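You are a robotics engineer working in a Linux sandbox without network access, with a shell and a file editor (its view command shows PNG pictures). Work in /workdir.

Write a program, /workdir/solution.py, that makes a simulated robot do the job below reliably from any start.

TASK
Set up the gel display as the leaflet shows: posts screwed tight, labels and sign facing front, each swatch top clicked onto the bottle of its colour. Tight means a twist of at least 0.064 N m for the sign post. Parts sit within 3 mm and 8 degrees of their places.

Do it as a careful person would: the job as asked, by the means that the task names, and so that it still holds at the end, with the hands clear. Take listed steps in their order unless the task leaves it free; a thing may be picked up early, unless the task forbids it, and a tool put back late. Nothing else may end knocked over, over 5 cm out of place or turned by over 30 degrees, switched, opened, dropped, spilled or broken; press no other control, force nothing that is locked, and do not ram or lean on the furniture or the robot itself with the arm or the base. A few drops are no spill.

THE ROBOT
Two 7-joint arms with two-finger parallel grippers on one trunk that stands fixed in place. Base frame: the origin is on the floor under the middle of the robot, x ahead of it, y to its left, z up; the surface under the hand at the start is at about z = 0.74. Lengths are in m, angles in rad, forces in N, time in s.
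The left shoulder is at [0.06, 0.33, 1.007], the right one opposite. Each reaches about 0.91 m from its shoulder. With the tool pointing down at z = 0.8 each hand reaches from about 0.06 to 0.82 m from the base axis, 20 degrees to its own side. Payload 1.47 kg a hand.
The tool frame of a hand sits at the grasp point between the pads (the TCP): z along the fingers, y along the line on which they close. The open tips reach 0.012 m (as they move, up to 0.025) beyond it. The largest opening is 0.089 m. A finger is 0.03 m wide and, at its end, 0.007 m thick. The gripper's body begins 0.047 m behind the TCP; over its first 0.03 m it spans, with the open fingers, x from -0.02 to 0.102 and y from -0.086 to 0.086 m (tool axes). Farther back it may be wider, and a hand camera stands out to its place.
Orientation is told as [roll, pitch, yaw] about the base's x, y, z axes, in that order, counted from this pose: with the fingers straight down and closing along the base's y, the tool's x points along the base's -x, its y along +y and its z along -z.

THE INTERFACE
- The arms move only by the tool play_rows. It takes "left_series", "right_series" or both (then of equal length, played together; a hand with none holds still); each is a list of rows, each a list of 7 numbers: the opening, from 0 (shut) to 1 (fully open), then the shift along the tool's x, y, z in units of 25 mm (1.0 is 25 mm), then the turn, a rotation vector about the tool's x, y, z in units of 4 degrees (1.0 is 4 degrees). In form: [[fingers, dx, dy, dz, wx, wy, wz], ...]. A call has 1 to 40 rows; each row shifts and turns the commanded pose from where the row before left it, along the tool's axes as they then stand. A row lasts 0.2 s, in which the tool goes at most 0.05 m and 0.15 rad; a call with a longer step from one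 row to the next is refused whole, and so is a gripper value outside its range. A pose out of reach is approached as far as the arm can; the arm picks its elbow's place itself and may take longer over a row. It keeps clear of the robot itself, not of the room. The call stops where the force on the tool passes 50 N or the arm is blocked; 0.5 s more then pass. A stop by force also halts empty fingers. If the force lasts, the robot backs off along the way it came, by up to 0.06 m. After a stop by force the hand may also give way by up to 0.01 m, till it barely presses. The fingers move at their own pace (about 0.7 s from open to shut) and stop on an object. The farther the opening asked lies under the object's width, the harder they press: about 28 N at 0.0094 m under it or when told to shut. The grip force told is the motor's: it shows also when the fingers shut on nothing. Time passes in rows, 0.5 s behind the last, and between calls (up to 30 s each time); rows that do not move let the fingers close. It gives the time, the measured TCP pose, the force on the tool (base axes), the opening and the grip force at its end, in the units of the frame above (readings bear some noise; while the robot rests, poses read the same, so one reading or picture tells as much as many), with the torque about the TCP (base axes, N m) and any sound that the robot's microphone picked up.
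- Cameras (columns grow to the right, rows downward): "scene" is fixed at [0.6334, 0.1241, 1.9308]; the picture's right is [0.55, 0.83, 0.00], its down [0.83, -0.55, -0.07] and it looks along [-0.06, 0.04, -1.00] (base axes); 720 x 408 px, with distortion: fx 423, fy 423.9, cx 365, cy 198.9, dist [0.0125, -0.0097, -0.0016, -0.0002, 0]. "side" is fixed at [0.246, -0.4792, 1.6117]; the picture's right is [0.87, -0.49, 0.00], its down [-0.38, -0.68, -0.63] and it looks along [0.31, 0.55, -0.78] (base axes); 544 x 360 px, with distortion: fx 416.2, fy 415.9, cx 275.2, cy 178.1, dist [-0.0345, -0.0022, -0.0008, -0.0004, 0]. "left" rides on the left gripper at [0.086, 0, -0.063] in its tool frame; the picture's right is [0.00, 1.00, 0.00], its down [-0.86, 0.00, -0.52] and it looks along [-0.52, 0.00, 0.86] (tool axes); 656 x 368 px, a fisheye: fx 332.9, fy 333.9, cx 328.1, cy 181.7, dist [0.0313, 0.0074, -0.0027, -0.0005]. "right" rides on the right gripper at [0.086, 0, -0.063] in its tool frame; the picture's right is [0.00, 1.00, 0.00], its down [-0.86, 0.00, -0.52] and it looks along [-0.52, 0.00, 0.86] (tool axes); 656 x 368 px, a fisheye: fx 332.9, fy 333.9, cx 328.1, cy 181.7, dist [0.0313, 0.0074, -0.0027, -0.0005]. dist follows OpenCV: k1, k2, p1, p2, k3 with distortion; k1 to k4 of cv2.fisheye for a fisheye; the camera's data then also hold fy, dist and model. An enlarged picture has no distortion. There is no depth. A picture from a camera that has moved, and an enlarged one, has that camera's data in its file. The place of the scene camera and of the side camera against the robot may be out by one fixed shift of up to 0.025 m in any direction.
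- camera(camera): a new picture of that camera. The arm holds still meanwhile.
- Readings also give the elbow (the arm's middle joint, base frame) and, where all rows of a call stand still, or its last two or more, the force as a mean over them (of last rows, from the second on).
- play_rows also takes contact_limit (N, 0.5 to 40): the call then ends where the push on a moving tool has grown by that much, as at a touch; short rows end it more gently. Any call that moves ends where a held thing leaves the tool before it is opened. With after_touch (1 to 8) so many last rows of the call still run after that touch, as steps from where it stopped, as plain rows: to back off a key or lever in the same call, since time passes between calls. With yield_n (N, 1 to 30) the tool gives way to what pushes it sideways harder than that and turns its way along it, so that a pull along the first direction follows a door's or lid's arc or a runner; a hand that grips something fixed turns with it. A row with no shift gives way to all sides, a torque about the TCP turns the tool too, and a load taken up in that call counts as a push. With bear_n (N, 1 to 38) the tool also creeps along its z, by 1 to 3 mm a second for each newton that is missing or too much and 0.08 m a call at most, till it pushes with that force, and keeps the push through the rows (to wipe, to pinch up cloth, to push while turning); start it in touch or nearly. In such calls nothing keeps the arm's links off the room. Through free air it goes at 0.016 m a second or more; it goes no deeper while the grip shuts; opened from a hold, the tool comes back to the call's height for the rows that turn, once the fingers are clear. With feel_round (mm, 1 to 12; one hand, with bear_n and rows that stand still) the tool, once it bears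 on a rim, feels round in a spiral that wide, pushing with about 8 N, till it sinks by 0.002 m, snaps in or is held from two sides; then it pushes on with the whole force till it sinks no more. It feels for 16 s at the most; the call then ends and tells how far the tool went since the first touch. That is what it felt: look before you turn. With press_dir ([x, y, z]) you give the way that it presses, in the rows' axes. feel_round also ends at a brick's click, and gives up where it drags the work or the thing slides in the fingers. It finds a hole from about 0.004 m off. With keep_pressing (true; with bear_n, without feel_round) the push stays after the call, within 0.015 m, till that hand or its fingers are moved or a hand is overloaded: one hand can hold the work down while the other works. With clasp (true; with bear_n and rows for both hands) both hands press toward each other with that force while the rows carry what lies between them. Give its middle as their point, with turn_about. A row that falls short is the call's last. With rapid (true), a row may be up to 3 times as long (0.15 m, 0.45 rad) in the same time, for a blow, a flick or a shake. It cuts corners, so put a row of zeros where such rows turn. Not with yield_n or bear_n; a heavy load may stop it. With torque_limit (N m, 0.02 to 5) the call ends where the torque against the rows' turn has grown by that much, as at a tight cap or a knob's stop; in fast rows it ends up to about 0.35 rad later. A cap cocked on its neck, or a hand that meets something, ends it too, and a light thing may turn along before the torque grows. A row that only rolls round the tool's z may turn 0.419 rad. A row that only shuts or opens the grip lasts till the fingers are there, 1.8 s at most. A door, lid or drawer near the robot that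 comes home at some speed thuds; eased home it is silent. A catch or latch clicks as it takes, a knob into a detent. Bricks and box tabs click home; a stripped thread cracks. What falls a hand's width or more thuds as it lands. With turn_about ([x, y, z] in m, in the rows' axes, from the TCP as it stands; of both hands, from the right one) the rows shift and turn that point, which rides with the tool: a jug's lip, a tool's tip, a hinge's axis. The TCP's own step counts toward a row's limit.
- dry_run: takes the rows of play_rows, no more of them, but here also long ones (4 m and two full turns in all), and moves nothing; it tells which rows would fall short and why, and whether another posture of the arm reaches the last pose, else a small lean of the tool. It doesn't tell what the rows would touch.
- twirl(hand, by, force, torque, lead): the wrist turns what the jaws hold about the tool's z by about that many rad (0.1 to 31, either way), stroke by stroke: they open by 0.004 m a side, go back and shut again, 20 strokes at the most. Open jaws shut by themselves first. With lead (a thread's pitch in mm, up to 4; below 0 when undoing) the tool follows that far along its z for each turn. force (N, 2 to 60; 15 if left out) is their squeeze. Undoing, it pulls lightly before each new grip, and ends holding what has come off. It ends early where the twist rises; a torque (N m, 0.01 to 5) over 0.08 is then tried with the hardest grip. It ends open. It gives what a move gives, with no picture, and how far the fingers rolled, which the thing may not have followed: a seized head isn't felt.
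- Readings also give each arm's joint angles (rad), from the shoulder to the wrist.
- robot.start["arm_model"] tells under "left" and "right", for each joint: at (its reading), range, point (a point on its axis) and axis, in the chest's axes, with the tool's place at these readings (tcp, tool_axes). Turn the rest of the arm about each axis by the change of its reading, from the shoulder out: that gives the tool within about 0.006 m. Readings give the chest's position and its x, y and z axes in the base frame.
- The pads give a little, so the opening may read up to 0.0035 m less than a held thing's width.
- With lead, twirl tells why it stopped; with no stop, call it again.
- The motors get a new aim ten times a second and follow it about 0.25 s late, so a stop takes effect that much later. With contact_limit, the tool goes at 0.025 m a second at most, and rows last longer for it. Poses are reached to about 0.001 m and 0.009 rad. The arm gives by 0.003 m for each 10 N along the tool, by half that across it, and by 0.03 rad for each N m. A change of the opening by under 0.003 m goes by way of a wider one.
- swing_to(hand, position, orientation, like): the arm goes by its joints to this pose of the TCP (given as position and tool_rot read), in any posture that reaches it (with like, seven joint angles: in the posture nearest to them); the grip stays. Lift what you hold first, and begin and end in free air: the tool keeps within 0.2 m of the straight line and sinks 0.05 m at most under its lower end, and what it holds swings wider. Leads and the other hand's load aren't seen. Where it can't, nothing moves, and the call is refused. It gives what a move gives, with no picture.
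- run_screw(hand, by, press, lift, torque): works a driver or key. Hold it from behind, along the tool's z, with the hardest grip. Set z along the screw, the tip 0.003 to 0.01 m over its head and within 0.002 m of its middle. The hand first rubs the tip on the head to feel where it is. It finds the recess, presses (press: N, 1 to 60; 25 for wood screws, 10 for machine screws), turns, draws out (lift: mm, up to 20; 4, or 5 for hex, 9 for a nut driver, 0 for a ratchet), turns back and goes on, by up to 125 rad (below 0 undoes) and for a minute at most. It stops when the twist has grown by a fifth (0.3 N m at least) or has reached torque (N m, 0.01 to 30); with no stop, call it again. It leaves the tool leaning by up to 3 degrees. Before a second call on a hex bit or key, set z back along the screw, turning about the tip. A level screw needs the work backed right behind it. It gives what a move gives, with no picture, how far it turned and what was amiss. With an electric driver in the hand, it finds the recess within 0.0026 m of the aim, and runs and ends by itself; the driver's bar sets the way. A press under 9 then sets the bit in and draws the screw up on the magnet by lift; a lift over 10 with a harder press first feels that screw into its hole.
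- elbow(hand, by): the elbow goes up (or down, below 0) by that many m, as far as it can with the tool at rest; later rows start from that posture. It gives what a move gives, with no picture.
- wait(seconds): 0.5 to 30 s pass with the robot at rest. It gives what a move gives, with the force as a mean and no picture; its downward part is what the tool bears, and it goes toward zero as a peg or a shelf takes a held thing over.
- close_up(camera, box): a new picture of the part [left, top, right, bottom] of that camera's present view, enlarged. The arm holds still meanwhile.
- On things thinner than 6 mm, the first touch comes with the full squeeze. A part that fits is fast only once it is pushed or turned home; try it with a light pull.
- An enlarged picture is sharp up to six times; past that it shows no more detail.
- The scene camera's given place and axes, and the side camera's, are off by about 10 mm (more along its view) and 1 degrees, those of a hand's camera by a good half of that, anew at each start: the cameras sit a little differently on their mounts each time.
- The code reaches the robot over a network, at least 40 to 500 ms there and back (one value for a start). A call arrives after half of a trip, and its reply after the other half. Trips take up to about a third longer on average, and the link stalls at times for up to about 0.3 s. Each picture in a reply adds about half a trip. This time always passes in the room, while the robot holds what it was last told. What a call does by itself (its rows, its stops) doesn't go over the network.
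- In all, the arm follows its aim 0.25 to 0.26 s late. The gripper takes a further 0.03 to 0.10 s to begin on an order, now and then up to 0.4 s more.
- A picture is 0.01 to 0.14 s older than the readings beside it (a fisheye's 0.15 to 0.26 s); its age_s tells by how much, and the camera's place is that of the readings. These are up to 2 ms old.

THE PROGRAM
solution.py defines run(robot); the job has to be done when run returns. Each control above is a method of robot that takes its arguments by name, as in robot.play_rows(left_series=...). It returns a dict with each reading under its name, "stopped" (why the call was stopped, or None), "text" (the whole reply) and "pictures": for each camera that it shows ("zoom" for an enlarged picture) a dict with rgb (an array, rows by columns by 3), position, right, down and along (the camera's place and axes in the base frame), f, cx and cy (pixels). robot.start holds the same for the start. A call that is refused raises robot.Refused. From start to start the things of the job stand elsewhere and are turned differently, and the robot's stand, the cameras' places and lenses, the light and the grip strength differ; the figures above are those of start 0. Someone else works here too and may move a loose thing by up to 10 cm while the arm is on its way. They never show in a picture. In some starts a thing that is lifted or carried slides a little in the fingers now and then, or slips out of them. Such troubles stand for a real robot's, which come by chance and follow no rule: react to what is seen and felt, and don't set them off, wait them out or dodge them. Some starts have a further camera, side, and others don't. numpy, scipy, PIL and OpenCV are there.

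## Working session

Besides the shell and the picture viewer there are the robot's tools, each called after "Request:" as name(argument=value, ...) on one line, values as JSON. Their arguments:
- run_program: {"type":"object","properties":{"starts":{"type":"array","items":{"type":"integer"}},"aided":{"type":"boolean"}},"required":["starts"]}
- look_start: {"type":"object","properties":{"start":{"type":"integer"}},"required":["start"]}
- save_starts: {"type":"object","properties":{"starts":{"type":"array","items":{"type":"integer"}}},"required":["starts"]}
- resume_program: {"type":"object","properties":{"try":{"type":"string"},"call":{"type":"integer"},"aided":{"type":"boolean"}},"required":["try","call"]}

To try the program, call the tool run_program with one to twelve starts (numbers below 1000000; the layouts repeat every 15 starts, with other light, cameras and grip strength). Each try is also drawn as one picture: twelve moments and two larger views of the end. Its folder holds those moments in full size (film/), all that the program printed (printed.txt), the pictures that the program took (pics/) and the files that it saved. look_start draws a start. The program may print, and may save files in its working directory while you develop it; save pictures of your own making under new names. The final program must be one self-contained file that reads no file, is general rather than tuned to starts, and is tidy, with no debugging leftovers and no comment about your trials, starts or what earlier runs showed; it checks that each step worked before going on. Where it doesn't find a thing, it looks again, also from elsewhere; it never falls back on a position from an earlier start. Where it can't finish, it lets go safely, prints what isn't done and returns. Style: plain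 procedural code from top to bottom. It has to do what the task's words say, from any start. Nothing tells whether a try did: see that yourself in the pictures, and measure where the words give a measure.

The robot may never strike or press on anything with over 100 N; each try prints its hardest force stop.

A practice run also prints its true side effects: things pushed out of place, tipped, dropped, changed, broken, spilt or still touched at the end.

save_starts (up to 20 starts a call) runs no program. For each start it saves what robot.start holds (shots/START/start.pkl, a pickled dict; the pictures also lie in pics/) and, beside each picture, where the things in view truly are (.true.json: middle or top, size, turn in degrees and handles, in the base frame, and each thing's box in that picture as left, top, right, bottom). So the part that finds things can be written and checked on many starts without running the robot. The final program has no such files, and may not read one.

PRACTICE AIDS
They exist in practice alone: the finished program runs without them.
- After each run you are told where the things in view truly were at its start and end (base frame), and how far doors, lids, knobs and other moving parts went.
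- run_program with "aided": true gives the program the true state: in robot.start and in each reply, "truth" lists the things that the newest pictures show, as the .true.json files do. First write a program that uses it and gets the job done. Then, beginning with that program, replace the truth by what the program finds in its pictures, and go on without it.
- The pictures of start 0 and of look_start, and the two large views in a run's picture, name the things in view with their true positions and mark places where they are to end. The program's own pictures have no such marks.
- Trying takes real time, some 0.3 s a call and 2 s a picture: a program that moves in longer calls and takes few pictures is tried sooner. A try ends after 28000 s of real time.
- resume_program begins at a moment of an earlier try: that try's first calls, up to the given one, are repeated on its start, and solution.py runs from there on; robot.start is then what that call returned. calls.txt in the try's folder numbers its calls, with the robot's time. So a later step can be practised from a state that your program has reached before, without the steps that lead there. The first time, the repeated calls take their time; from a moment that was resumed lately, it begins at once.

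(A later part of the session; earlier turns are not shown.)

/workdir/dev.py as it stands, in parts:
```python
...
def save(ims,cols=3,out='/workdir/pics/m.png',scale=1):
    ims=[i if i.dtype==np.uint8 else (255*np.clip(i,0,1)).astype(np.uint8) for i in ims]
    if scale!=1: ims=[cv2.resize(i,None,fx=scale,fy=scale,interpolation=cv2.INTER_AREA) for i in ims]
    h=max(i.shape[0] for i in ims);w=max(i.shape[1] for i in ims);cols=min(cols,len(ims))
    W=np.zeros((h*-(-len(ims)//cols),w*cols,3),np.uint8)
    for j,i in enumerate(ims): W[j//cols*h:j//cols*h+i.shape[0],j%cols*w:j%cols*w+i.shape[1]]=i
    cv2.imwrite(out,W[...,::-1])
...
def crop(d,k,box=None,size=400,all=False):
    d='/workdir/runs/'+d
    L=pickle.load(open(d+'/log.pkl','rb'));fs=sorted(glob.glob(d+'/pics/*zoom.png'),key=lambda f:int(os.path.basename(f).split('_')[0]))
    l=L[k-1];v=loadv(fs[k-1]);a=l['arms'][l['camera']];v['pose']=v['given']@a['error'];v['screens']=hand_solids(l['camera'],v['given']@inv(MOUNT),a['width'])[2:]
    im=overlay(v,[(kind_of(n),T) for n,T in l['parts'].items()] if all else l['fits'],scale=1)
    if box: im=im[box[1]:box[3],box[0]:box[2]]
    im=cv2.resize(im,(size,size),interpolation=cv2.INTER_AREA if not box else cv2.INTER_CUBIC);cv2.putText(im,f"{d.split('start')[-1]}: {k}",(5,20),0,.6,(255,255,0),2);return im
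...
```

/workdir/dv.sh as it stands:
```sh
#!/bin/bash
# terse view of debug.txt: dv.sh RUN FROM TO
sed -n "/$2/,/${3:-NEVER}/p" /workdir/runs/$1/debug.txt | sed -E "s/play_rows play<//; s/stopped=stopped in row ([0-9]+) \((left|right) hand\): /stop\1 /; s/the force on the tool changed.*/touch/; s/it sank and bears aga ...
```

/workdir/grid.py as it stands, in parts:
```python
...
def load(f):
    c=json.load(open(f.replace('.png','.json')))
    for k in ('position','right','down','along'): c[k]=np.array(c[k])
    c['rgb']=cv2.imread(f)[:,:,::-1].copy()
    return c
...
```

Request:
run_program(starts=[112,113,114,115,116,117,118,119], aided=true)

```text
start 112: the program ran to its end; ended at 2338 s after 860 calls; force stops 0; side effects: none; picture: runs/028_start112/film.png
truly, at the start (base frame, m): display plinth middle [0.533, 0.041, 0.757], turned 85.0 degrees; display sign middle [0.814, -0.228, 0.777], turned -92.0 degrees; display riser middle [0.799, 0.145, 0.761], turned 80.0 degrees; red gel bottle middle [0.555, 0.303, 0.776], turned -74.0 degrees; orange gel bottle middle [0.635, 0.291, 0.776], turned -118.0 degrees; yellow gel bottle middle [0.688, 0.111, 0.776], turned -54.0 degrees; green gel bottle middle [0.624, 0.453, 0.776], turned -99.0 degrees; teal gel bottle middle [0.608, 0.23, 0.776], turned -52.0 degrees; blue gel bottle middle [0.709, 0.258, 0.776], turned -108.0 degrees; purple gel bottle middle [0.555, 0.408, 0.776], turned 73.0 degrees; pink gel bottle middle [0.698, 0.371, 0.776], turned -168.0 degrees; sign post middle [0.759, -0.181, 0.829], turned -92.0 degrees; sign post middle [0.757, -0.271, 0.829], turned -92.0 degrees; red swatch top middle [0.508, -0.176, 0.758], turned -125.0 degrees; orange swatch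 top middle [0.693, -0.369, 0.758], turned -68.0 degrees; yellow swatch top middle [0.703, -0.091, 0.758], turned -91.0 degrees
truly, at the end (base frame, m): display plinth middle [0.496, 0.025, 0.757], turned 99.0 degrees; display sign middle [0.814, -0.228, 0.777], turned -92.0 degrees; display riser middle [0.478, 0.022, 0.783], turned -81.0 degrees; red gel bottle middle [0.492, -0.07, 0.832], turned 99.0 degrees; orange gel bottle middle [0.483, -0.008, 0.832], turned 99.0 degrees; yellow gel bottle middle [0.473, 0.052, 0.832], turned 99.0 degrees; green gel bottle middle [0.462, 0.113, 0.832], turned 100.0 degrees; teal gel bottle middle [0.608, 0.23, 0.776], turned -52.0 degrees; blue gel bottle middle [0.709, 0.258, 0.776], turned -108.0 degrees; purple gel bottle middle [0.555, 0.408, 0.776], turned 73.0 degrees; pink gel bottle middle [0.698, 0.371, 0.776], turned -168.0 degrees; sign post middle [0.418, 0.123, 0.842], turned -31.0 degrees; sign post middle [0.453, -0.094, 0.842], turned -74.0 degrees; red swatch top middle [0.492, -0.07, 0.876], turned 97.0 degrees; orange swatch top middle [0.438, -0.282, 0.752], turned 136.0 degrees; yellow swatch top middle [0.703, -0.091, 0.758], turned -91.0 degrees
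Setback: the riser has moved
Setback: dropped
Setback: dropped
Setback: the orange top could not be brought to its place
Setback: the orange top could not be brought to its place
Setback: the orange top could not be brought to its place
Setback: the orange top could not be brought to its place
Not done: orange top, yellow top, green top, teal bottle, blue bottle, purple bottle, pink bottle, teal top, blue top, purple top, pink top, sign

start 113: the program ran to its end; ended at 2395 s after 820 calls; force stops 0; side effects: none; picture: runs/028_start113/film.png
truly, at the start (base frame, m): display plinth middle [0.664, -0.119, 0.757], turned -7.0 degrees; display sign middle [0.794, -0.427, 0.777], turned -100.0 degrees; display riser middle [0.907, 0.277, 0.761], turned -12.0 degrees; red gel bottle middle [0.792, 0.163, 0.776], turned -81.0 degrees; orange gel bottle middle [0.514, 0.155, 0.776], turned -97.0 degrees; yellow gel bottle middle [0.774, 0.11, 0.776], turned -72.0 degrees; green gel bottle middle [0.505, 0.249, 0.776], turned -39.0 degrees; teal gel bottle middle [0.662, 0.133, 0.776], turned -124.0 degrees; blue gel bottle middle [0.709, 0.069, 0.776], turned -135.0 degrees; purple gel bottle middle [0.633, 0.284, 0.776], turned -124.0 degrees; pink gel bottle middle [0.711, 0.346, 0.776], turned 82.0 degrees; sign post middle [0.747, -0.373, 0.829], turned -100.0 degrees; sign post middle [0.732, -0.462, 0.829], turned -100.0 degrees; red swatch top middle [0.487, -0.335, 0.758], turned -97.0 degrees; orange swatch top middle [0.668, -0.45, 0.758], turned -93.0 degrees; yellow swatch top middle [0.667, -0.265, 0.758], turned -99.0 degrees
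truly, at the end (base frame, m): display plinth middle [0.488, -0.02, 0.757], turned -9.0 degrees; display sign middle [0.794, -0.427, 0.777], turned -100.0 degrees; display riser middle [0.492, -0.003, 0.783], turned -9.0 degrees; red gel bottle middle [0.399, 0.011, 0.832], turned -9.0 degrees; orange gel bottle middle [0.462, 0.001, 0.832], turned -8.0 degrees; yellow gel bottle middle [0.522, -0.008, 0.832], turned -8.0 degrees; green gel bottle middle [0.583, -0.018, 0.832], turned -9.0 degrees; teal gel bottle middle [0.389, -0.052, 0.79], turned -10.0 degrees; blue gel bottle middle [0.452, -0.061, 0.79], turned -9.0 degrees; purple gel bottle middle [0.512, -0.071, 0.79], turned -9.0 degrees; pink gel bottle middle [0.574, -0.08, 0.79], turned -9.0 degrees; sign post middle [0.607, 0.023, 0.842], turned -58.0 degrees; sign post middle [0.389, 0.057, 0.842], turned -10.0 degrees; red swatch top middle [0.399, 0.011, 0.876], turned -11.0 degrees; orange swatch top middle [0.462, 0.001, 0.876], turned -9.0 degrees; yellow swatch top middle [0.522, -0.008, 0.876], turned -6.0 degrees
Setback: the left hand was stopped: stopped in row 11 (left hand): the held thing left the tool; th
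Setback: the riser has moved
Setback: dropped
Setback: dropped
Setback: dropped
Setback: dropped
Setback: no grip was found for the purple top
Setback: no grip was found for the purple top
Setback: no grip was found for the purple top
Setback: no grip was found for the purple top
Not done: purple top, pink top, sign

start 114: the program ran to its end; ended at 1837 s after 582 calls; force stops 0; side effects: none; picture: runs/028_start114/film.png
truly, at the start (base frame, m): display plinth middle [0.556, 0.031, 0.757], turned -5.0 degrees; display sign middle [0.801, -0.329, 0.777], turned -102.0 degrees; display riser middle [0.859, 0.427, 0.761], turned -81.0 degrees; red gel bottle middle [0.712, 0.351, 0.776], turned -77.0 degrees; orange gel bottle middle [0.528, 0.292, 0.776], turned -142.0 degrees; yellow gel bottle middle [0.759, 0.132, 0.776], turned -116.0 degrees; green gel bottle middle [0.512, 0.421, 0.776], turned -122.0 degrees; teal gel bottle middle [0.612, 0.26, 0.776], turned -47.0 degrees; blue gel bottle middle [0.734, 0.294, 0.776], turned -109.0 degrees; purple gel bottle middle [0.586, 0.358, 0.776], turned -125.0 degrees; pink gel bottle middle [0.585, 0.42, 0.776], turned -72.0 degrees; sign post middle [0.756, -0.273, 0.829], turned -102.0 degrees; sign post middle [0.737, -0.361, 0.829], turned -102.0 degrees; red swatch top middle [0.571, -0.277, 0.758], turned -66.0 degrees; orange swatch top middle [0.647, -0.368, 0.758], turned 22.0 degrees; yellow swatch top middle [0.723, -0.129, 0.758], turned -102.0 degrees
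truly, at the end (base frame, m): display plinth middle [0.472, 0.009, 0.757], turned -7.0 degrees; display sign middle [0.801, -0.329, 0.777], turned -102.0 degrees; display riser middle [0.473, 0.027, 0.783], turned -7.0 degrees; red gel bottle middle [0.382, 0.037, 0.832], turned -8.0 degrees; orange gel bottle middle [0.442, 0.03, 0.832], turned -8.0 degrees; yellow gel bottle middle [0.504, 0.023, 0.832], turned -7.0 degrees; green gel bottle middle [0.566, 0.015, 0.832], turned -7.0 degrees; teal gel bottle middle [0.612, 0.26, 0.776], turned -47.0 degrees; blue gel bottle middle [0.734, 0.294, 0.776], turned -109.0 degrees; purple gel bottle middle [0.586, 0.358, 0.776], turned -125.0 degrees; pink gel bottle middle [0.585, 0.42, 0.776], turned -72.0 degrees; sign post middle [0.588, 0.056, 0.842], turned -64.0 degrees; sign post middle [0.37, 0.082, 0.842], turned -56.0 degrees; red swatch top middle [0.382, 0.037, 0.876], turned -5.0 degrees; orange swatch top middle [0.442, 0.03, 0.876], turned -6.0 degrees; yellow swatch top middle [0.564, -0.045, 0.767], turned 3.0 degrees
Setback: no free way for the right hand
Setback: dropped
Setback: no grip was found for the red top
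Setback: no grip was found for the red top
Setback: the red top is not where it was seen
Setback: dropped
Setback: the yellow top has moved
Setback: the yellow top has moved
Setback: the yellow top has moved
Setback: the yellow top has moved
Not done: yellow top, green top, teal bottle, blue bottle, purple bottle, pink bottle, teal top, blue top, purple top, pink top, sign

start 115: the program ran to its end; ended at 1835 s after 564 calls; force stops 0; side effects: none; picture: runs/028_start115/film.png
truly, at the start (base frame, m): display plinth middle [0.499, 0.145, 0.757], turned -22.0 degrees; display sign middle [0.819, -0.136, 0.777], turned -84.0 degrees; display riser middle [0.857, 0.525, 0.761], turned 27.0 degrees; red gel bottle middle [0.767, 0.374, 0.776], turned -46.0 degrees; orange gel bottle middle [0.534, 0.386, 0.776], turned -39.0 degrees; yellow gel bottle middle [0.685, 0.304, 0.776], turned 80.0 degrees; green gel bottle middle [0.559, 0.52, 0.776], turned -123.0 degrees; teal gel bottle middle [0.6, 0.31, 0.776], turned -70.0 degrees; blue gel bottle middle [0.664, 0.368, 0.776], turned -113.0 degrees; purple gel bottle middle [0.498, 0.457, 0.776], turned -74.0 degrees; pink gel bottle middle [0.576, 0.459, 0.776], turned -124.0 degrees; sign post middle [0.759, -0.097, 0.829], turned -84.0 degrees; sign post middle [0.769, -0.187, 0.829], turned -84.0 degrees; red swatch top middle [0.487, -0.139, 0.758], turned -108.0 degrees; orange swatch top middle [0.704, -0.263, 0.758], turned -96.0 degrees; yellow swatch top middle [0.556, -0.089, 0.758], turned -103.0 degrees
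truly, at the end (base frame, m): display plinth middle [0.439, 0.06, 0.757], turned -52.0 degrees; display sign middle [0.819, -0.136, 0.777], turned -84.0 degrees; display riser middle [0.453, 0.07, 0.783], turned -52.0 degrees; red gel bottle middle [0.397, 0.144, 0.832], turned -53.0 degrees; orange gel bottle middle [0.434, 0.094, 0.832], turned -53.0 degrees; yellow gel bottle middle [0.472, 0.045, 0.832], turned -52.0 degrees; green gel bottle middle [0.51, -0.003, 0.832], turned -52.0 degrees; teal gel bottle middle [0.6, 0.31, 0.776], turned -70.0 degrees; blue gel bottle middle [0.664, 0.368, 0.776], turned -113.0 degrees; purple gel bottle middle [0.498, 0.457, 0.776], turned -74.0 degrees; pink gel bottle middle [0.576, 0.459, 0.776], turned -124.0 degrees; sign post middle [0.554, 0.01, 0.842], turned -44.0 degrees; sign post middle [0.42, 0.184, 0.842], turned -45.0 degrees; red swatch top middle [0.397, 0.143, 0.876], turned -52.0 degrees; orange swatch top middle [0.434, 0.094, 0.876], turned -51.0 degrees; yellow swatch top middle [0.472, 0.045, 0.876], turned -54.0 degrees
Setback: the front of the blue top was not made out
Setback: dropped
Setback: the right hand met something at the green top
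Setback: the right hand met something at the green top
Setback: the right hand met something at the green top
Setback: the right hand met something at the green top
Not done: green top, teal bottle, blue bottle, purple bottle, pink bottle, teal top, blue top, purple top, pink top, sign

start 116: the program ran to its end; ended at 1563 s after 485 calls; force stops 0; side effects: none; picture: runs/028_start116/film.png
truly, at the start (base frame, m): display plinth middle [0.633, 0.15, 0.757], turned 90.0 degrees; display sign middle [0.805, -0.195, 0.777], turned -95.0 degrees; display riser middle [0.792, 0.54, 0.761], turned 82.0 degrees; red gel bottle middle [0.687, 0.441, 0.776], turned 47.0 degrees; orange gel bottle middle [0.468, 0.341, 0.776], turned -93.0 degrees; yellow gel bottle middle [0.75, 0.235, 0.776], turned -77.0 degrees; green gel bottle middle [0.538, 0.499, 0.776], turned -64.0 degrees; teal gel bottle middle [0.477, 0.262, 0.776], turned -82.0 degrees; blue gel bottle middle [0.582, 0.333, 0.776], turned -98.0 degrees; purple gel bottle middle [0.612, 0.442, 0.776], turned 95.0 degrees; pink gel bottle middle [0.58, 0.55, 0.776], turned -93.0 degrees; sign post middle [0.753, -0.146, 0.829], turned -95.0 degrees; sign post middle [0.746, -0.235, 0.829], turned -95.0 degrees; red swatch top middle [0.544, -0.095, 0.758], turned 128.0 degrees; orange swatch top middle [0.557, -0.211, 0.758], turned -69.0 degrees; yellow swatch top middle [0.752, 0.0, 0.758], turned -99.0 degrees
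truly, at the end (base frame, m): display plinth middle [0.433, 0.014, 0.757], turned 64.0 degrees; display sign middle [0.805, -0.195, 0.777], turned -95.0 degrees; display riser middle [0.417, 0.022, 0.783], turned -117.0 degrees; red gel bottle middle [0.374, -0.061, 0.832], turned 63.0 degrees; orange gel bottle middle [0.403, -0.006, 0.832], turned 64.0 degrees; yellow gel bottle middle [0.431, 0.05, 0.832], turned 64.0 degrees; green gel bottle middle [0.459, 0.105, 0.832], turned 63.0 degrees; teal gel bottle middle [0.477, 0.262, 0.776], turned -82.0 degrees; blue gel bottle middle [0.582, 0.333, 0.776], turned -98.0 degrees; purple gel bottle middle [0.612, 0.442, 0.776], turned 95.0 degrees; pink gel bottle middle [0.58, 0.55, 0.776], turned -93.0 degrees; sign post middle [0.33, -0.058, 0.842], turned -71.0 degrees; sign post middle [0.427, 0.14, 0.842], turned -28.0 degrees; red swatch top middle [0.374, -0.061, 0.876], turned 64.0 degrees; orange swatch top middle [0.42, -0.099, 0.768], turned -29.0 degrees; yellow swatch top middle [0.752, 0.0, 0.758], turned -99.0 degrees
Setback: dropped
Setback: the orange top is not where it was seen
Setback: dropped
Setback: the orange top is not where it was seen
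Setback: the orange top has moved
Setback: the orange top has moved
Not done: orange top, yellow top, green top, teal bottle, blue bottle, purple bottle, pink bottle, teal top, blue top, purple top, pink top, sign

start 117: the program ran to its end; ended at 2089 s after 741 calls; force stops 0; side effects: none; picture: runs/028_start117/film.png
truly, at the start (base frame, m): display plinth middle [0.517, 0.016, 0.757], turned -6.0 degrees; display sign middle [0.797, -0.217, 0.777], turned -91.0 degrees; display riser middle [0.769, 0.326, 0.761], turned -83.0 degrees; red gel bottle middle [0.68, 0.373, 0.776], turned 64.0 degrees; orange gel bottle middle [0.498, 0.242, 0.776], turned 146.0 degrees; yellow gel bottle middle [0.817, 0.146, 0.776], turned -50.0 degrees; green gel bottle middle [0.608, 0.467, 0.776], turned -57.0 degrees; teal gel bottle middle [0.639, 0.202, 0.776], turned -62.0 degrees; blue gel bottle middle [0.613, 0.274, 0.776], turned -94.0 degrees; purple gel bottle middle [0.676, 0.265, 0.776], turned -80.0 degrees; pink gel bottle middle [0.619, 0.387, 0.776], turned -79.0 degrees; sign post middle [0.741, -0.171, 0.829], turned -91.0 degrees; sign post middle [0.74, -0.261, 0.829], turned -91.0 degrees; red swatch top middle [0.492, -0.289, 0.758], turned -84.0 degrees; orange swatch top middle [0.665, -0.397, 0.758], turned -60.0 degrees; yellow swatch top middle [0.639, -0.115, 0.758], turned -81.0 degrees
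truly, at the end (base frame, m): display plinth middle [0.47, 0.008, 0.757], turned -6.0 degrees; display sign middle [0.477, 0.069, 0.94], turned -6.0 degrees; display riser middle [0.471, 0.025, 0.783], turned -6.0 degrees; red gel bottle middle [0.378, 0.034, 0.832], turned -6.0 degrees; orange gel bottle middle [0.44, 0.029, 0.832], turned -6.0 degrees; yellow gel bottle middle [0.501, 0.022, 0.832], turned -6.0 degrees; green gel bottle middle [0.563, 0.016, 0.832], turned -6.0 degrees; teal gel bottle middle [0.373, -0.029, 0.79], turned -6.0 degrees; blue gel bottle middle [0.435, -0.036, 0.79], turned -6.0 degrees; purple gel bottle middle [0.497, -0.042, 0.79], turned -6.0 degrees; pink gel bottle middle [0.558, -0.048, 0.79], turned -6.0 degrees; sign post middle [0.585, 0.057, 0.842], turned -49.0 degrees; sign post middle [0.366, 0.079, 0.842], turned -52.0 degrees; red swatch top middle [0.378, 0.034, 0.876], turned -7.0 degrees; orange swatch top middle [0.44, 0.029, 0.876], turned -4.0 degrees; yellow swatch top middle [0.501, 0.022, 0.876], turned -4.0 degrees
Setback: dropped
Setback: dropped
Setback: dropped
The display is set up.

start 118: the program ran to its end; ended at 1390 s after 443 calls; force stops 0; side effects: none; picture: runs/028_start118/film.png
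truly, at the start (base frame, m): display plinth middle [0.491, 0.022, 0.757], turned -172.0 degrees; display sign middle [0.795, -0.212, 0.777], turned -91.0 degrees; display riser middle [0.905, 0.254, 0.761], turned -1.0 degrees; red gel bottle middle [0.747, 0.378, 0.776], turned -72.0 degrees; orange gel bottle middle [0.528, 0.246, 0.776], turned -92.0 degrees; yellow gel bottle middle [0.705, 0.085, 0.776], turned 97.0 degrees; green gel bottle middle [0.548, 0.451, 0.776], turned 26.0 degrees; teal gel bottle middle [0.686, 0.186, 0.776], turned -65.0 degrees; blue gel bottle middle [0.697, 0.253, 0.776], turned -67.0 degrees; purple gel bottle middle [0.589, 0.312, 0.776], turned -95.0 degrees; pink gel bottle middle [0.581, 0.382, 0.776], turned -74.0 degrees; sign post middle [0.74, -0.166, 0.829], turned -91.0 degrees; sign post middle [0.739, -0.256, 0.829], turned -91.0 degrees; red swatch top middle [0.517, -0.264, 0.758], turned 30.0 degrees; orange swatch top middle [0.753, -0.388, 0.758], turned -74.0 degrees; yellow swatch top middle [0.623, -0.113, 0.758], turned -163.0 degrees
truly, at the end (base frame, m): display plinth middle [0.491, 0.022, 0.757], turned -172.0 degrees; display sign middle [0.795, -0.212, 0.777], turned -91.0 degrees; display riser middle [0.494, 0.005, 0.783], turned 9.0 degrees; red gel bottle middle [0.586, 0.019, 0.832], turned -171.0 degrees; orange gel bottle middle [0.524, 0.01, 0.832], turned -171.0 degrees; yellow gel bottle middle [0.463, 0.0, 0.832], turned -172.0 degrees; green gel bottle middle [0.402, -0.009, 0.832], turned -172.0 degrees; teal gel bottle middle [0.686, 0.186, 0.776], turned -65.0 degrees; blue gel bottle middle [0.697, 0.253, 0.776], turned -67.0 degrees; purple gel bottle middle [0.589, 0.312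, 0.776], turned -95.0 degrees; pink gel bottle middle [0.581, 0.382, 0.776], turned -74.0 degrees; sign post middle [0.391, -0.054, 0.842], turned -79.0 degrees; sign post middle [0.609, -0.022, 0.842], turned -79.0 degrees; red swatch top middle [0.586, 0.019, 0.876], turned -171.0 degrees; orange swatch top middle [0.524, 0.01, 0.876], turned -173.0 degrees; yellow swatch top middle [0.488, -0.019, 0.822], turned -164.0 degrees
Setback: dropped
Setback: dropped
Setback: no grip was found for the yellow top
Setback: no grip was found for the yellow top
Setback: the yellow top is not where it was seen
Setback: no grip was found for the yellow top
Not done: yellow top, green top, teal bottle, blue bottle, purple bottle, pink bottle, teal top, blue top, purple top, pink top, sign

start 119: the program ran to its end; ended at 1974 s after 605 calls; force stops 0; side effects: none; picture: runs/028_start119/film.png
truly, at the start (base frame, m): display plinth middle [0.612, 0.106, 0.757], turned -170.0 degrees; display sign middle [0.788, -0.197, 0.777], turned -91.0 degrees; display riser middle [0.838, 0.357, 0.761], turned 86.0 degrees; red gel bottle middle [0.752, 0.483, 0.776], turned -116.0 degrees; orange gel bottle middle [0.568, 0.42, 0.776], turned -86.0 degrees; yellow gel bottle middle [0.684, 0.245, 0.776], turned -100.0 degrees; green gel bottle middle [0.501, 0.485, 0.776], turned -109.0 degrees; teal gel bottle middle [0.573, 0.31, 0.776], turned -85.0 degrees; blue gel bottle middle [0.735, 0.32, 0.776], turned -76.0 degrees; purple gel bottle middle [0.647, 0.405, 0.776], turned -154.0 degrees; pink gel bottle middle [0.646, 0.523, 0.776], turned -116.0 degrees; sign post middle [0.733, -0.151, 0.829], turned -91.0 degrees; sign post middle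 [0.732, -0.241, 0.829], turned -91.0 degrees; red swatch top middle [0.512, -0.19, 0.758], turned 35.0 degrees; orange swatch top middle [0.676, -0.274, 0.758], turned -82.0 degrees; yellow swatch top middle [0.658, -0.05, 0.758], turned -102.0 degrees
truly, at the end (base frame, m): display plinth middle [0.466, 0.033, 0.757], turned -169.0 degrees; display sign middle [0.788, -0.197, 0.777], turned -91.0 degrees; display riser middle [0.47, 0.015, 0.783], turned 11.0 degrees; red gel bottle middle [0.561, 0.033, 0.832], turned -168.0 degrees; orange gel bottle middle [0.501, 0.02, 0.832], turned -169.0 degrees; yellow gel bottle middle [0.44, 0.01, 0.832], turned -169.0 degrees; green gel bottle middle [0.378, -0.003, 0.832], turned -169.0 degrees; teal gel bottle middle [0.549, 0.095, 0.79], turned -169.0 degrees; blue gel bottle middle [0.487, 0.084, 0.79], turned -169.0 degrees; purple gel bottle middle [0.427, 0.071, 0.79], turned -169.0 degrees; pink gel bottle middle [0.366, 0.06, 0.79], turned -169.0 degrees; sign post middle [0.37, -0.049, 0.842], turned -77.0 degrees; sign post middle [0.586, -0.006, 0.842], turned -75.0 degrees; red swatch top middle [0.561, 0.033, 0.876], turned -169.0 degrees; orange swatch top middle [0.501, 0.02, 0.876], turned -169.0 degrees; yellow swatch top middle [0.44, 0.01, 0.876], turned -169.0 degrees
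Setback: dropped
Setback: dropped
Setback: the teal top is not where it was seen
Setback: the teal top is not where it was seen
Setback: the teal top is not where it was seen
Setback: the teal top is not where it was seen
Not done: teal top, blue top, purple top, pink top, sign
```

```bash
cd /workdir; for s in 112 113 114 115 116 117 118 119; do echo "== $s"; grep "SETBACK\|DROP\|ERROR\|ROOM" runs/028_start$s/debug.txt | grep -v "SETBACK dropped" | sed 's/<install<work.*//' | cut -c1-150; done
python3 - <<'EOF'
import cv2,numpy as np,glob
print(sorted(glob.glob('/workdir/runs/028_start113/film/*'))[-4:])
EOF
```

```text
== 112
 160  653.0 SETBACK the riser has moved close_on<take_hold<pick_up<fetch
 295  998.0 DROP red top row 20 of 42 (-154.4 19.8 181.8 y76.5 l0.0) thud 0.0
 352 1169.9 DROP orange top row 34 of 46 (-72.9 2.9 181.6 y-18.6 l0.1) thud 0.0002
 479 1464.5 SETBACK the orange top could not be brought to its place fetch
 604 1749.5 SETBACK the orange top could not be brought to its place fetch
 730 2039.0 SETBACK the orange top could not be brought to its place fetch
 855 2325.4 SETBACK the orange top could not be brought to its place fetch
== 113
 168  660.7 SETBACK the left hand was stopped: stopped in row 11 (left hand): the held thing left the tool; the commanded pose is now the measured one
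 191  734.8 SETBACK the riser has moved close_on<take_hold<pick_up<fetch
 401 1281.7 DROP orange top row 23 of 32 (-1.6 -30.5 161.6 y-10.1 l0.2) thud 0.0
 475 1467.5 DROP green top row 26 of 31 (91.2 15.0 153.1 y-0.1 l0.3) thud 0.0
 655 1951.3 DROP blue top row 18 of 24 (-30.6 -45.9 119.6 y0.1 l0.3) thud 0.0
 730 2139.9 DROP purple top row 24 of 30 (30.7 -46.1 120.0 y0.1 l0.1) None 0.0001
 753 2209.8 ROOM purple top
 753 2209.8 SETBACK no grip was found for the purple top make_room<fetch
 774 2270.2 ROOM purple top
 774 2270.2 SETBACK no grip was found for the purple top make_room<fetch
 795 2330.9 ROOM purple top
 795 2330.9 SETBACK no grip was found for the purple top make_room<fetch
 816 2390.4 ROOM purple top
 816 2390.4 SETBACK no grip was found for the purple top make_room<fetch
== 114
 231  815.1 SETBACK no free way for the right hand route<travel<rest<fetch
 319 1052.3 DROP red top row 21 of 28 (-94.6 16.2 162.3 y-0.1 l0.4) thud 0.0
 342 1128.8 ROOM red top
 342 1128.8 SETBACK no grip was found for the red top make_room<fetch
 363 1193.0 ROOM red top
 363 1193.0 SETBACK no grip was found for the red top make_room<fetch
 387 1266.0 SETBACK the red top is not where it was seen inspect<fetch
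 473 1505.2 DROP yellow top row 27 of 32 (32.1 17.5 150.2 y-0.1 l0.6) None 0.0001
 498 1574.6 SETBACK the yellow top has moved close_on<take_hold<pick_up<fetch
 524 1661.4 SETBACK the yellow top has moved close_on<take_hold<pick_up<fetch
 550 1741.4 SETBACK the yellow top has moved close_on<take_hold<pick_up<fetch
 576 1820.7 SETBACK the yellow top has moved close_on<take_hold<pick_up<fetch
== 115
  45  190.3 SETBACK the front of the blue top was not made out inspect<move_aside<bring_plinth<work<carry_on<traced<attempt<attempt
 427 1434.0 DROP green top row 24 of 28 (91.0 16.8 141.1 y-0.1 l0.2) thud 0.0
 474 1572.4 SETBACK the right hand met something at the green top close_on<take_hold<pick_up<fetch
 502 1656.1 SETBACK the right hand met something at the green top close_on<take_hold<pick_up<fetch
 530 1738.2 SETBACK the right hand met something at the green top close_on<take_hold<pick_up<fetch
 558 1820.1 SETBACK the right hand met something at the green top close_on<take_hold<pick_up<fetch
== 116
 300 1017.3 DROP red top row 18 of 30 (-76.9 -36.7 161.5 y20.3 l0.2) thud 0.0002
 363 1202.7 SETBACK the orange top is not where it was seen inspect<fetch
 398 1297.6 DROP orange top row 23 of 35 (-69.2 -26.7 160.5 y-33.0 l0.4) thud 0.0
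 426 1390.7 SETBACK the orange top is not where it was seen inspect<fetch
 454 1474.7 SETBACK the orange top has moved close_on<take_hold<pick_up<fetch
 480 1549.4 SETBACK the orange top has moved close_on<take_hold<pick_up<fetch
== 117
 329 1055.7 DROP yellow top row 14 of 28 (110.4 -49.7 159.9 y-40.8 l0.2) thud 0.0
 532 1571.4 DROP teal top row 20 of 29 (-58.2 -77.0 120.0 y-12.3 l0.4) thud 0.0
 605 1750.2 DROP purple top row 22 of 32 (61.1 -76.4 116.7 y-19.6 l0.3) thud 0.0
== 118
 256  857.2 DROP red top row 26 of 46 (-52.7 113.5 200.2 y-55.0 l0.4) thud 0.0004
 333 1058.8 DROP yellow top row 18 of 24 (31.1 17.6 161.5 y0.4 l0.4) None 0.0
 359 1143.6 ROOM yellow top
 359 1143.6 SETBACK no grip was found for the yellow top make_room<fetch
 385 1221.0 ROOM yellow top
 385 1221.0 SETBACK no grip was found for the yellow top make_room<fetch
 411 1305.8 SETBACK the yellow top is not where it was seen inspect<fetch
 439 1385.2 ROOM yellow top
 439 1385.2 SETBACK no grip was found for the yellow top make_room<fetch
== 119
 300 1042.6 DROP orange top row 23 of 40 (-79.1 146.4 160.6 y34.4 l0.2) thud 0.0001
 482 1538.8 DROP teal top row 39 of 49 (-93.0 -45.1 159.5 y0.1 l0.3) None 0.0001
 508 1636.4 SETBACK the teal top is not where it was seen inspect<fetch
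 537 1732.9 SETBACK the teal top is not where it was seen inspect<fetch
 564 1835.1 SETBACK the teal top is not where it was seen inspect<fetch
 599 1957.2 SETBACK the teal top is not where it was seen inspect<fetch
['/workdir/runs/028_start113/film/08_1525s.png', '/workdir/runs/028_start113/film/09_1791s.png', '/workdir/runs/028_start113/film/10_2095s.png', '/workdir/runs/028_start113/film/11_2395s.png']
```

```bash
cd /workdir && export OMP_NUM_THREADS=1; cat > t40.py <<'EOF'
exec(open("dev.py").read())
ims=[]
for s in sys.argv[2:]:
    d=f'runs/{sys.argv[1]}_start{s}';L=pickle.load(open(d+'/log.pkl','rb'))
    ks=[k+1 for k,l in enumerate(L) if 'inspect' in l['chain'] and 'inspect' not in L[k-1]['chain']]
    k=ks[-1];ims+=[crop(d[5:],j) for j in (k,k+1)];print(s,k)
save(ims,4)
EOF
python3 t40.py 028 112 113 114 115 116 118 119
```

```text
112 219
113 222
114 177
115 158
116 150
118 128
119 171
```

View /workdir/pics/m.png

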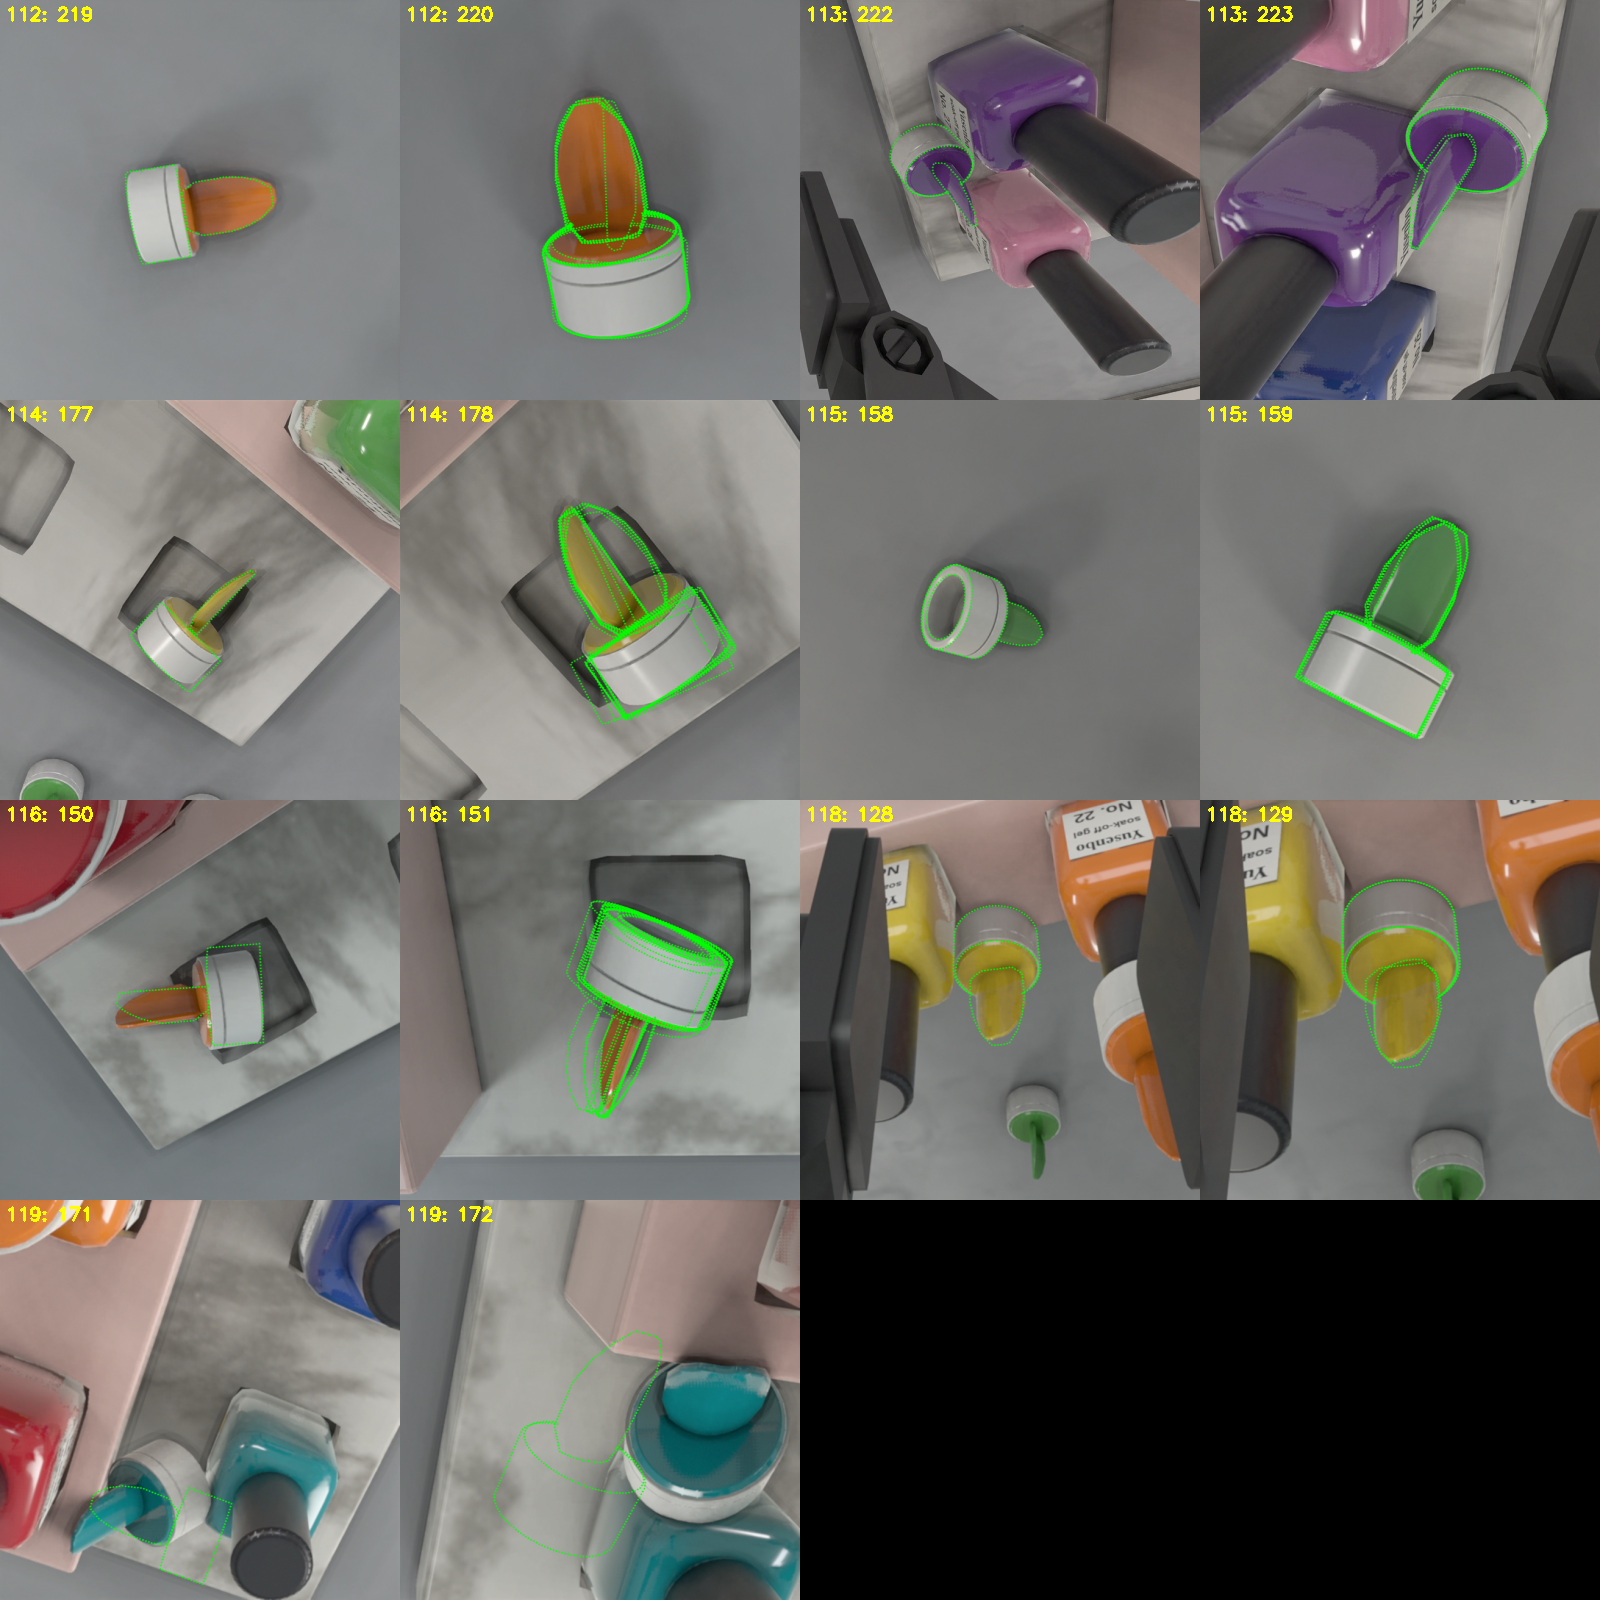

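```bash
cd /workdir && ./dv.sh 028_start112 'DROP orange' 'could not be brought' | grep -v "lying_side\|elbow\|see_at" | cut -c1-130 | head -50; echo; ./dv.sh 028_start115 'DROP green' 'met something' | grep -v "lying_side\|elbow\|see_at" | cut -c1-150
```

```text
 352 1169.9 DROP orange top row 34 of 46 (-72.9 2.9 181.6 y-18.6 l0.1) thud 0.0002
 352 1169.9 SETBACK dropped move<travel<seat<fetch<work<carry_on<traced<attempt
 362 1185.2 refine survey plinth pic102 share 1.00 d [ 0.3 -0.4 0. ] 0.0
 367 1198.7 refine audit plinth pic104 share 0.87 d [-0.8 0.3 0. ] 0.1
 369 1204.9 AUDIT there 8 fitted 8
 369 1204.9 found missing [] (495.4 24.9 740.0 y99.2 l0.0)
 369 1204.9 INSTALL orange top
 373 1229.5 refine inspect top pic106 share 1.00 d [ 0.2 -0.3 -0.2] 10.0
 375 1239.2 refine inspect top pic107 share 0.91 d [ 0.1 -0.3 -0.3] 4.6
 375 1239.2 refine inspect top pic107 share 0.89 d [ 0. 0. -0.] 0.5
 375 1239.2 inspected orange top (539.9 -89.8 773.7 y101.3 l88.0) true (557 -86 760 y101 l90)
 375 1239.2 close_on right orange top cost 15 roll 0.24
 378 1246.0 refine close_on top pic108 share 0.86 d [-0.5 -0. 0. ] 8.6
 379 1249.2 close_on<take_hold cl5 z 0.7918 F [0.7, -1.0, -0.1] w 0.0382
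 380 1250.6 width 0.0236 err [ 1.2 -0.8 0.4] lag [-1.8 -0.9 -0.6] [-0.8 0.4 -1. ]
 382 1254.1 set_down (425.1 -294.3 751.9 y131.3 l88.0)
 384 1261.3 load pic109 share 0.73 d [-0.1 0.1 -0.3] 0.8 true-fit [ 0.3 -1. -0. ]
 386 1266.7 lower<set_down cl2.0 z 0.7696 F [0.6, 0.0, 0.6] w 0.0236 stop11 touch
 391 1277.7 refine inspect top pic110 share 0.97 d [-3.4 2.9 0.1] 24.3
 393 1283.7 refine inspect top pic111 share 0.82 d [ 0.9 0.3 -0.5] 23.0
 393 1283.7 refine inspect top pic111 share 0.89 d [ 0. -0. -0.] 3.2
 393 1283.7 inspected orange top (424.7 -292.6 752.0 y131.2 l88.9) true (438 -280 738 y131 l90)
 393 1283.7 close_on right orange top cost 0 roll -0.61
 396 1290.7 refine close_on top pic112 share 0.90 d [-0.1 0.1 -0. ] 0.7
 397 1293.7 close_on<take_hold cl5 z 0.7671 F [-0.4, -0.2, -0.2] w 0.0379
 398 1295.2 width 0.0233 err [ 0.7 -0. -0.1] lag [ 0.3 0.5 -0.2] [ 0.9 0.8 -0.1]
 400 1298.7 set_down (425.1 -294.3 752.0 y131.2 l88.9)
 402 1300.6 load pic113 share 0.88 d [ 0. -0. 0.3] 1.0 true-fit [-0.8 -0.9 0.4]
 404 1304.7 lower<set_down cl2.0 z 0.767 F [0.1, 0.3, 0.6] w 0.0233 stop9 touch
 409 1315.7 refine inspect top pic114 share 0.90 d [-4.2 2.3 0.3] 22.6
 411 1321.6 refine inspect top pic115 share 0.81 d [ 0.9 0.4 -0.8] 25.0
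 411 1321.6 refine inspect top pic115 share 0.90 d [ 0. 0. -0.] 1.2
 411 1321.6 inspected orange top (425.8 -293.3 752.0 y132.0 l88.3) true (439 -281 738 y132 l90)
 411 1321.6 close_on right orange top cost 0 roll -0.63
 414 1329.0 refine close_on top pic116 share 0.91 d [ 0.2 -0.1 0. ] 0.1
 415 1332.0 close_on<take_hold cl5 z 0.7665 F [0.4, 0.0, -0.1] w 0.0385
 416 1333.6 width 0.0233 err [-0.4 0.3 -0.7] lag [-0.6 0.7 -0.5] [-0.7 0.3 0.2]
 418 1337.1 set_down (425.2 -294.4 752.0 y132.0 l88.3)
 420 1339.0 load pic117 share 0.88 d [-0. 0.1 -0.1] 0.3 true-fit [-0. -0.1 -0.1]
 422 1343.4 lower<set_down cl2.0 z 0.7662 F [0.0, 0.6, -0.2] w 0.0233 stop11 touch
 427 1354.1 refine inspect top pic118 share 0.87 d [-4. 2.5 0.3] 24.2
 429 1360.1 refine inspect top pic119 share 0.82 d [ 0.9 0.5 -0.8] 26.9
 429 1360.1 refine inspect top pic119 share 0.89 d [ 0. 0. -0.] 0.2
 429 1360.1 inspected orange top (426.0 -294.5 752.0 y132.1 l88.3) true (439 -282 738 y132 l90)
 429 1360.1 close_on right orange top cost 0 roll -0.63
 432 1368.5 refine close_on top pic120 share 0.92 d [ 0.2 -0. -0. ] 0.5
 433 1371.4 close_on<take_hold cl5 z 0.7664 F [0.3, 0.2, 1.1] w 0.0385
 434 1372.9 width 0.0232 err [ 0.3 0.2 -0.8] lag [ 0. -0.5 0.7] [ 0.2 -0.5 1.5]
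 436 1376.4 set_down (425.2 -294.4 752.0 y132.1 l88.3)
 438 1378.3 load pic121 share 0.88 d [-0. 0.1 0.1] 0.3 true-fit [-0.8 -0.7 -0.1]

 427 1434.0 DROP green top row 24 of 28 (91.0 16.8 141.1 y-0.1 l0.2) thud 0.0
 427 1434.0 SETBACK dropped move<travel<seat<fetch<work<carry_on<traced<attempt
 436 1447.5 refine survey plinth pic120 share 0.99 d [0.4 0.9 0. ] 0.1
 443 1473.6 refine audit plinth pic122 share 0.98 d [-0.1 -0.1 0. ] 0.0
 446 1480.3 AUDIT there 10 fitted 10
 446 1480.3 found missing [] (439.3 60.7 740.0 y-52.4 l0.0)
 446 1480.3 INSTALL green top
 449 1504.0 refine inspect top pic124 share 0.94 d [-0.1 1.3 2. ] 28.6
 451 1516.0 refine inspect top pic125 share 0.67 d [ 0.9 -0.8 -2.6] 22.4
 451 1516.0 refine inspect top pic125 share 0.83 d [-0. 0. 0.] 0.1
 451 1516.0 inspected green top (437.3 -31.5 779.2 y-89.0 l118.3) 
 451 1516.0 close_on right green top cost 20 roll 0.44
 454 1523.0 refine close_on top pic126 share 0.82 d [-0.3 -1.3 -1.3] 5.6
 455 1525.9 close_on<take_hold cl5 z 0.7931 F [0.4, -0.6, 0.5] w 0.0387
 456 1527.6 width 0.024 err [-0.1 0.5 0.6] lag [-0. 0.1 -0.1] [ 0.2 -0.5 -0.6]
 458 1531.3 set_down (424.3 -290.8 757.4 y-89.0 l118.3)
 460 1537.3 load pic127 share 0.57 d [-0. 0.8 -1.3] 0.5 
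 462 1542.2 lower<set_down cl2.0 z 0.7729 F [0.4, -0.3, 0.0] w 0.0233 stop10 touch
 467 1552.9 refine inspect top pic128 share 0.97 d [-0.4 0.9 2.3] 14.4
 469 1558.9 refine inspect top pic129 share 0.75 d [ 0.2 -0.1 -0.3] 23.5
 469 1558.9 refine inspect top pic129 share 0.82 d [-0. -0. -0.1] 3.2
 469 1558.9 inspected green top (422.8 -288.1 757.5 y-71.7 l117.7) 
 469 1558.9 close_on right green top cost 10 roll 0.01
 472 1567.2 refine close_on top pic130 share 0.84 d [-0.9 -1.6 -1.5] 32.6
 473 1570.9 close_on<take_hold cl5 z 0.7769 F [-0.5, 0.9, 0.6] w 0.0373 stop13 touch
 474 1572.4 SETBACK the right hand met something at the green top close_on<take_hold<pick_up<fetch<work<carry_on<traced<attempt
```

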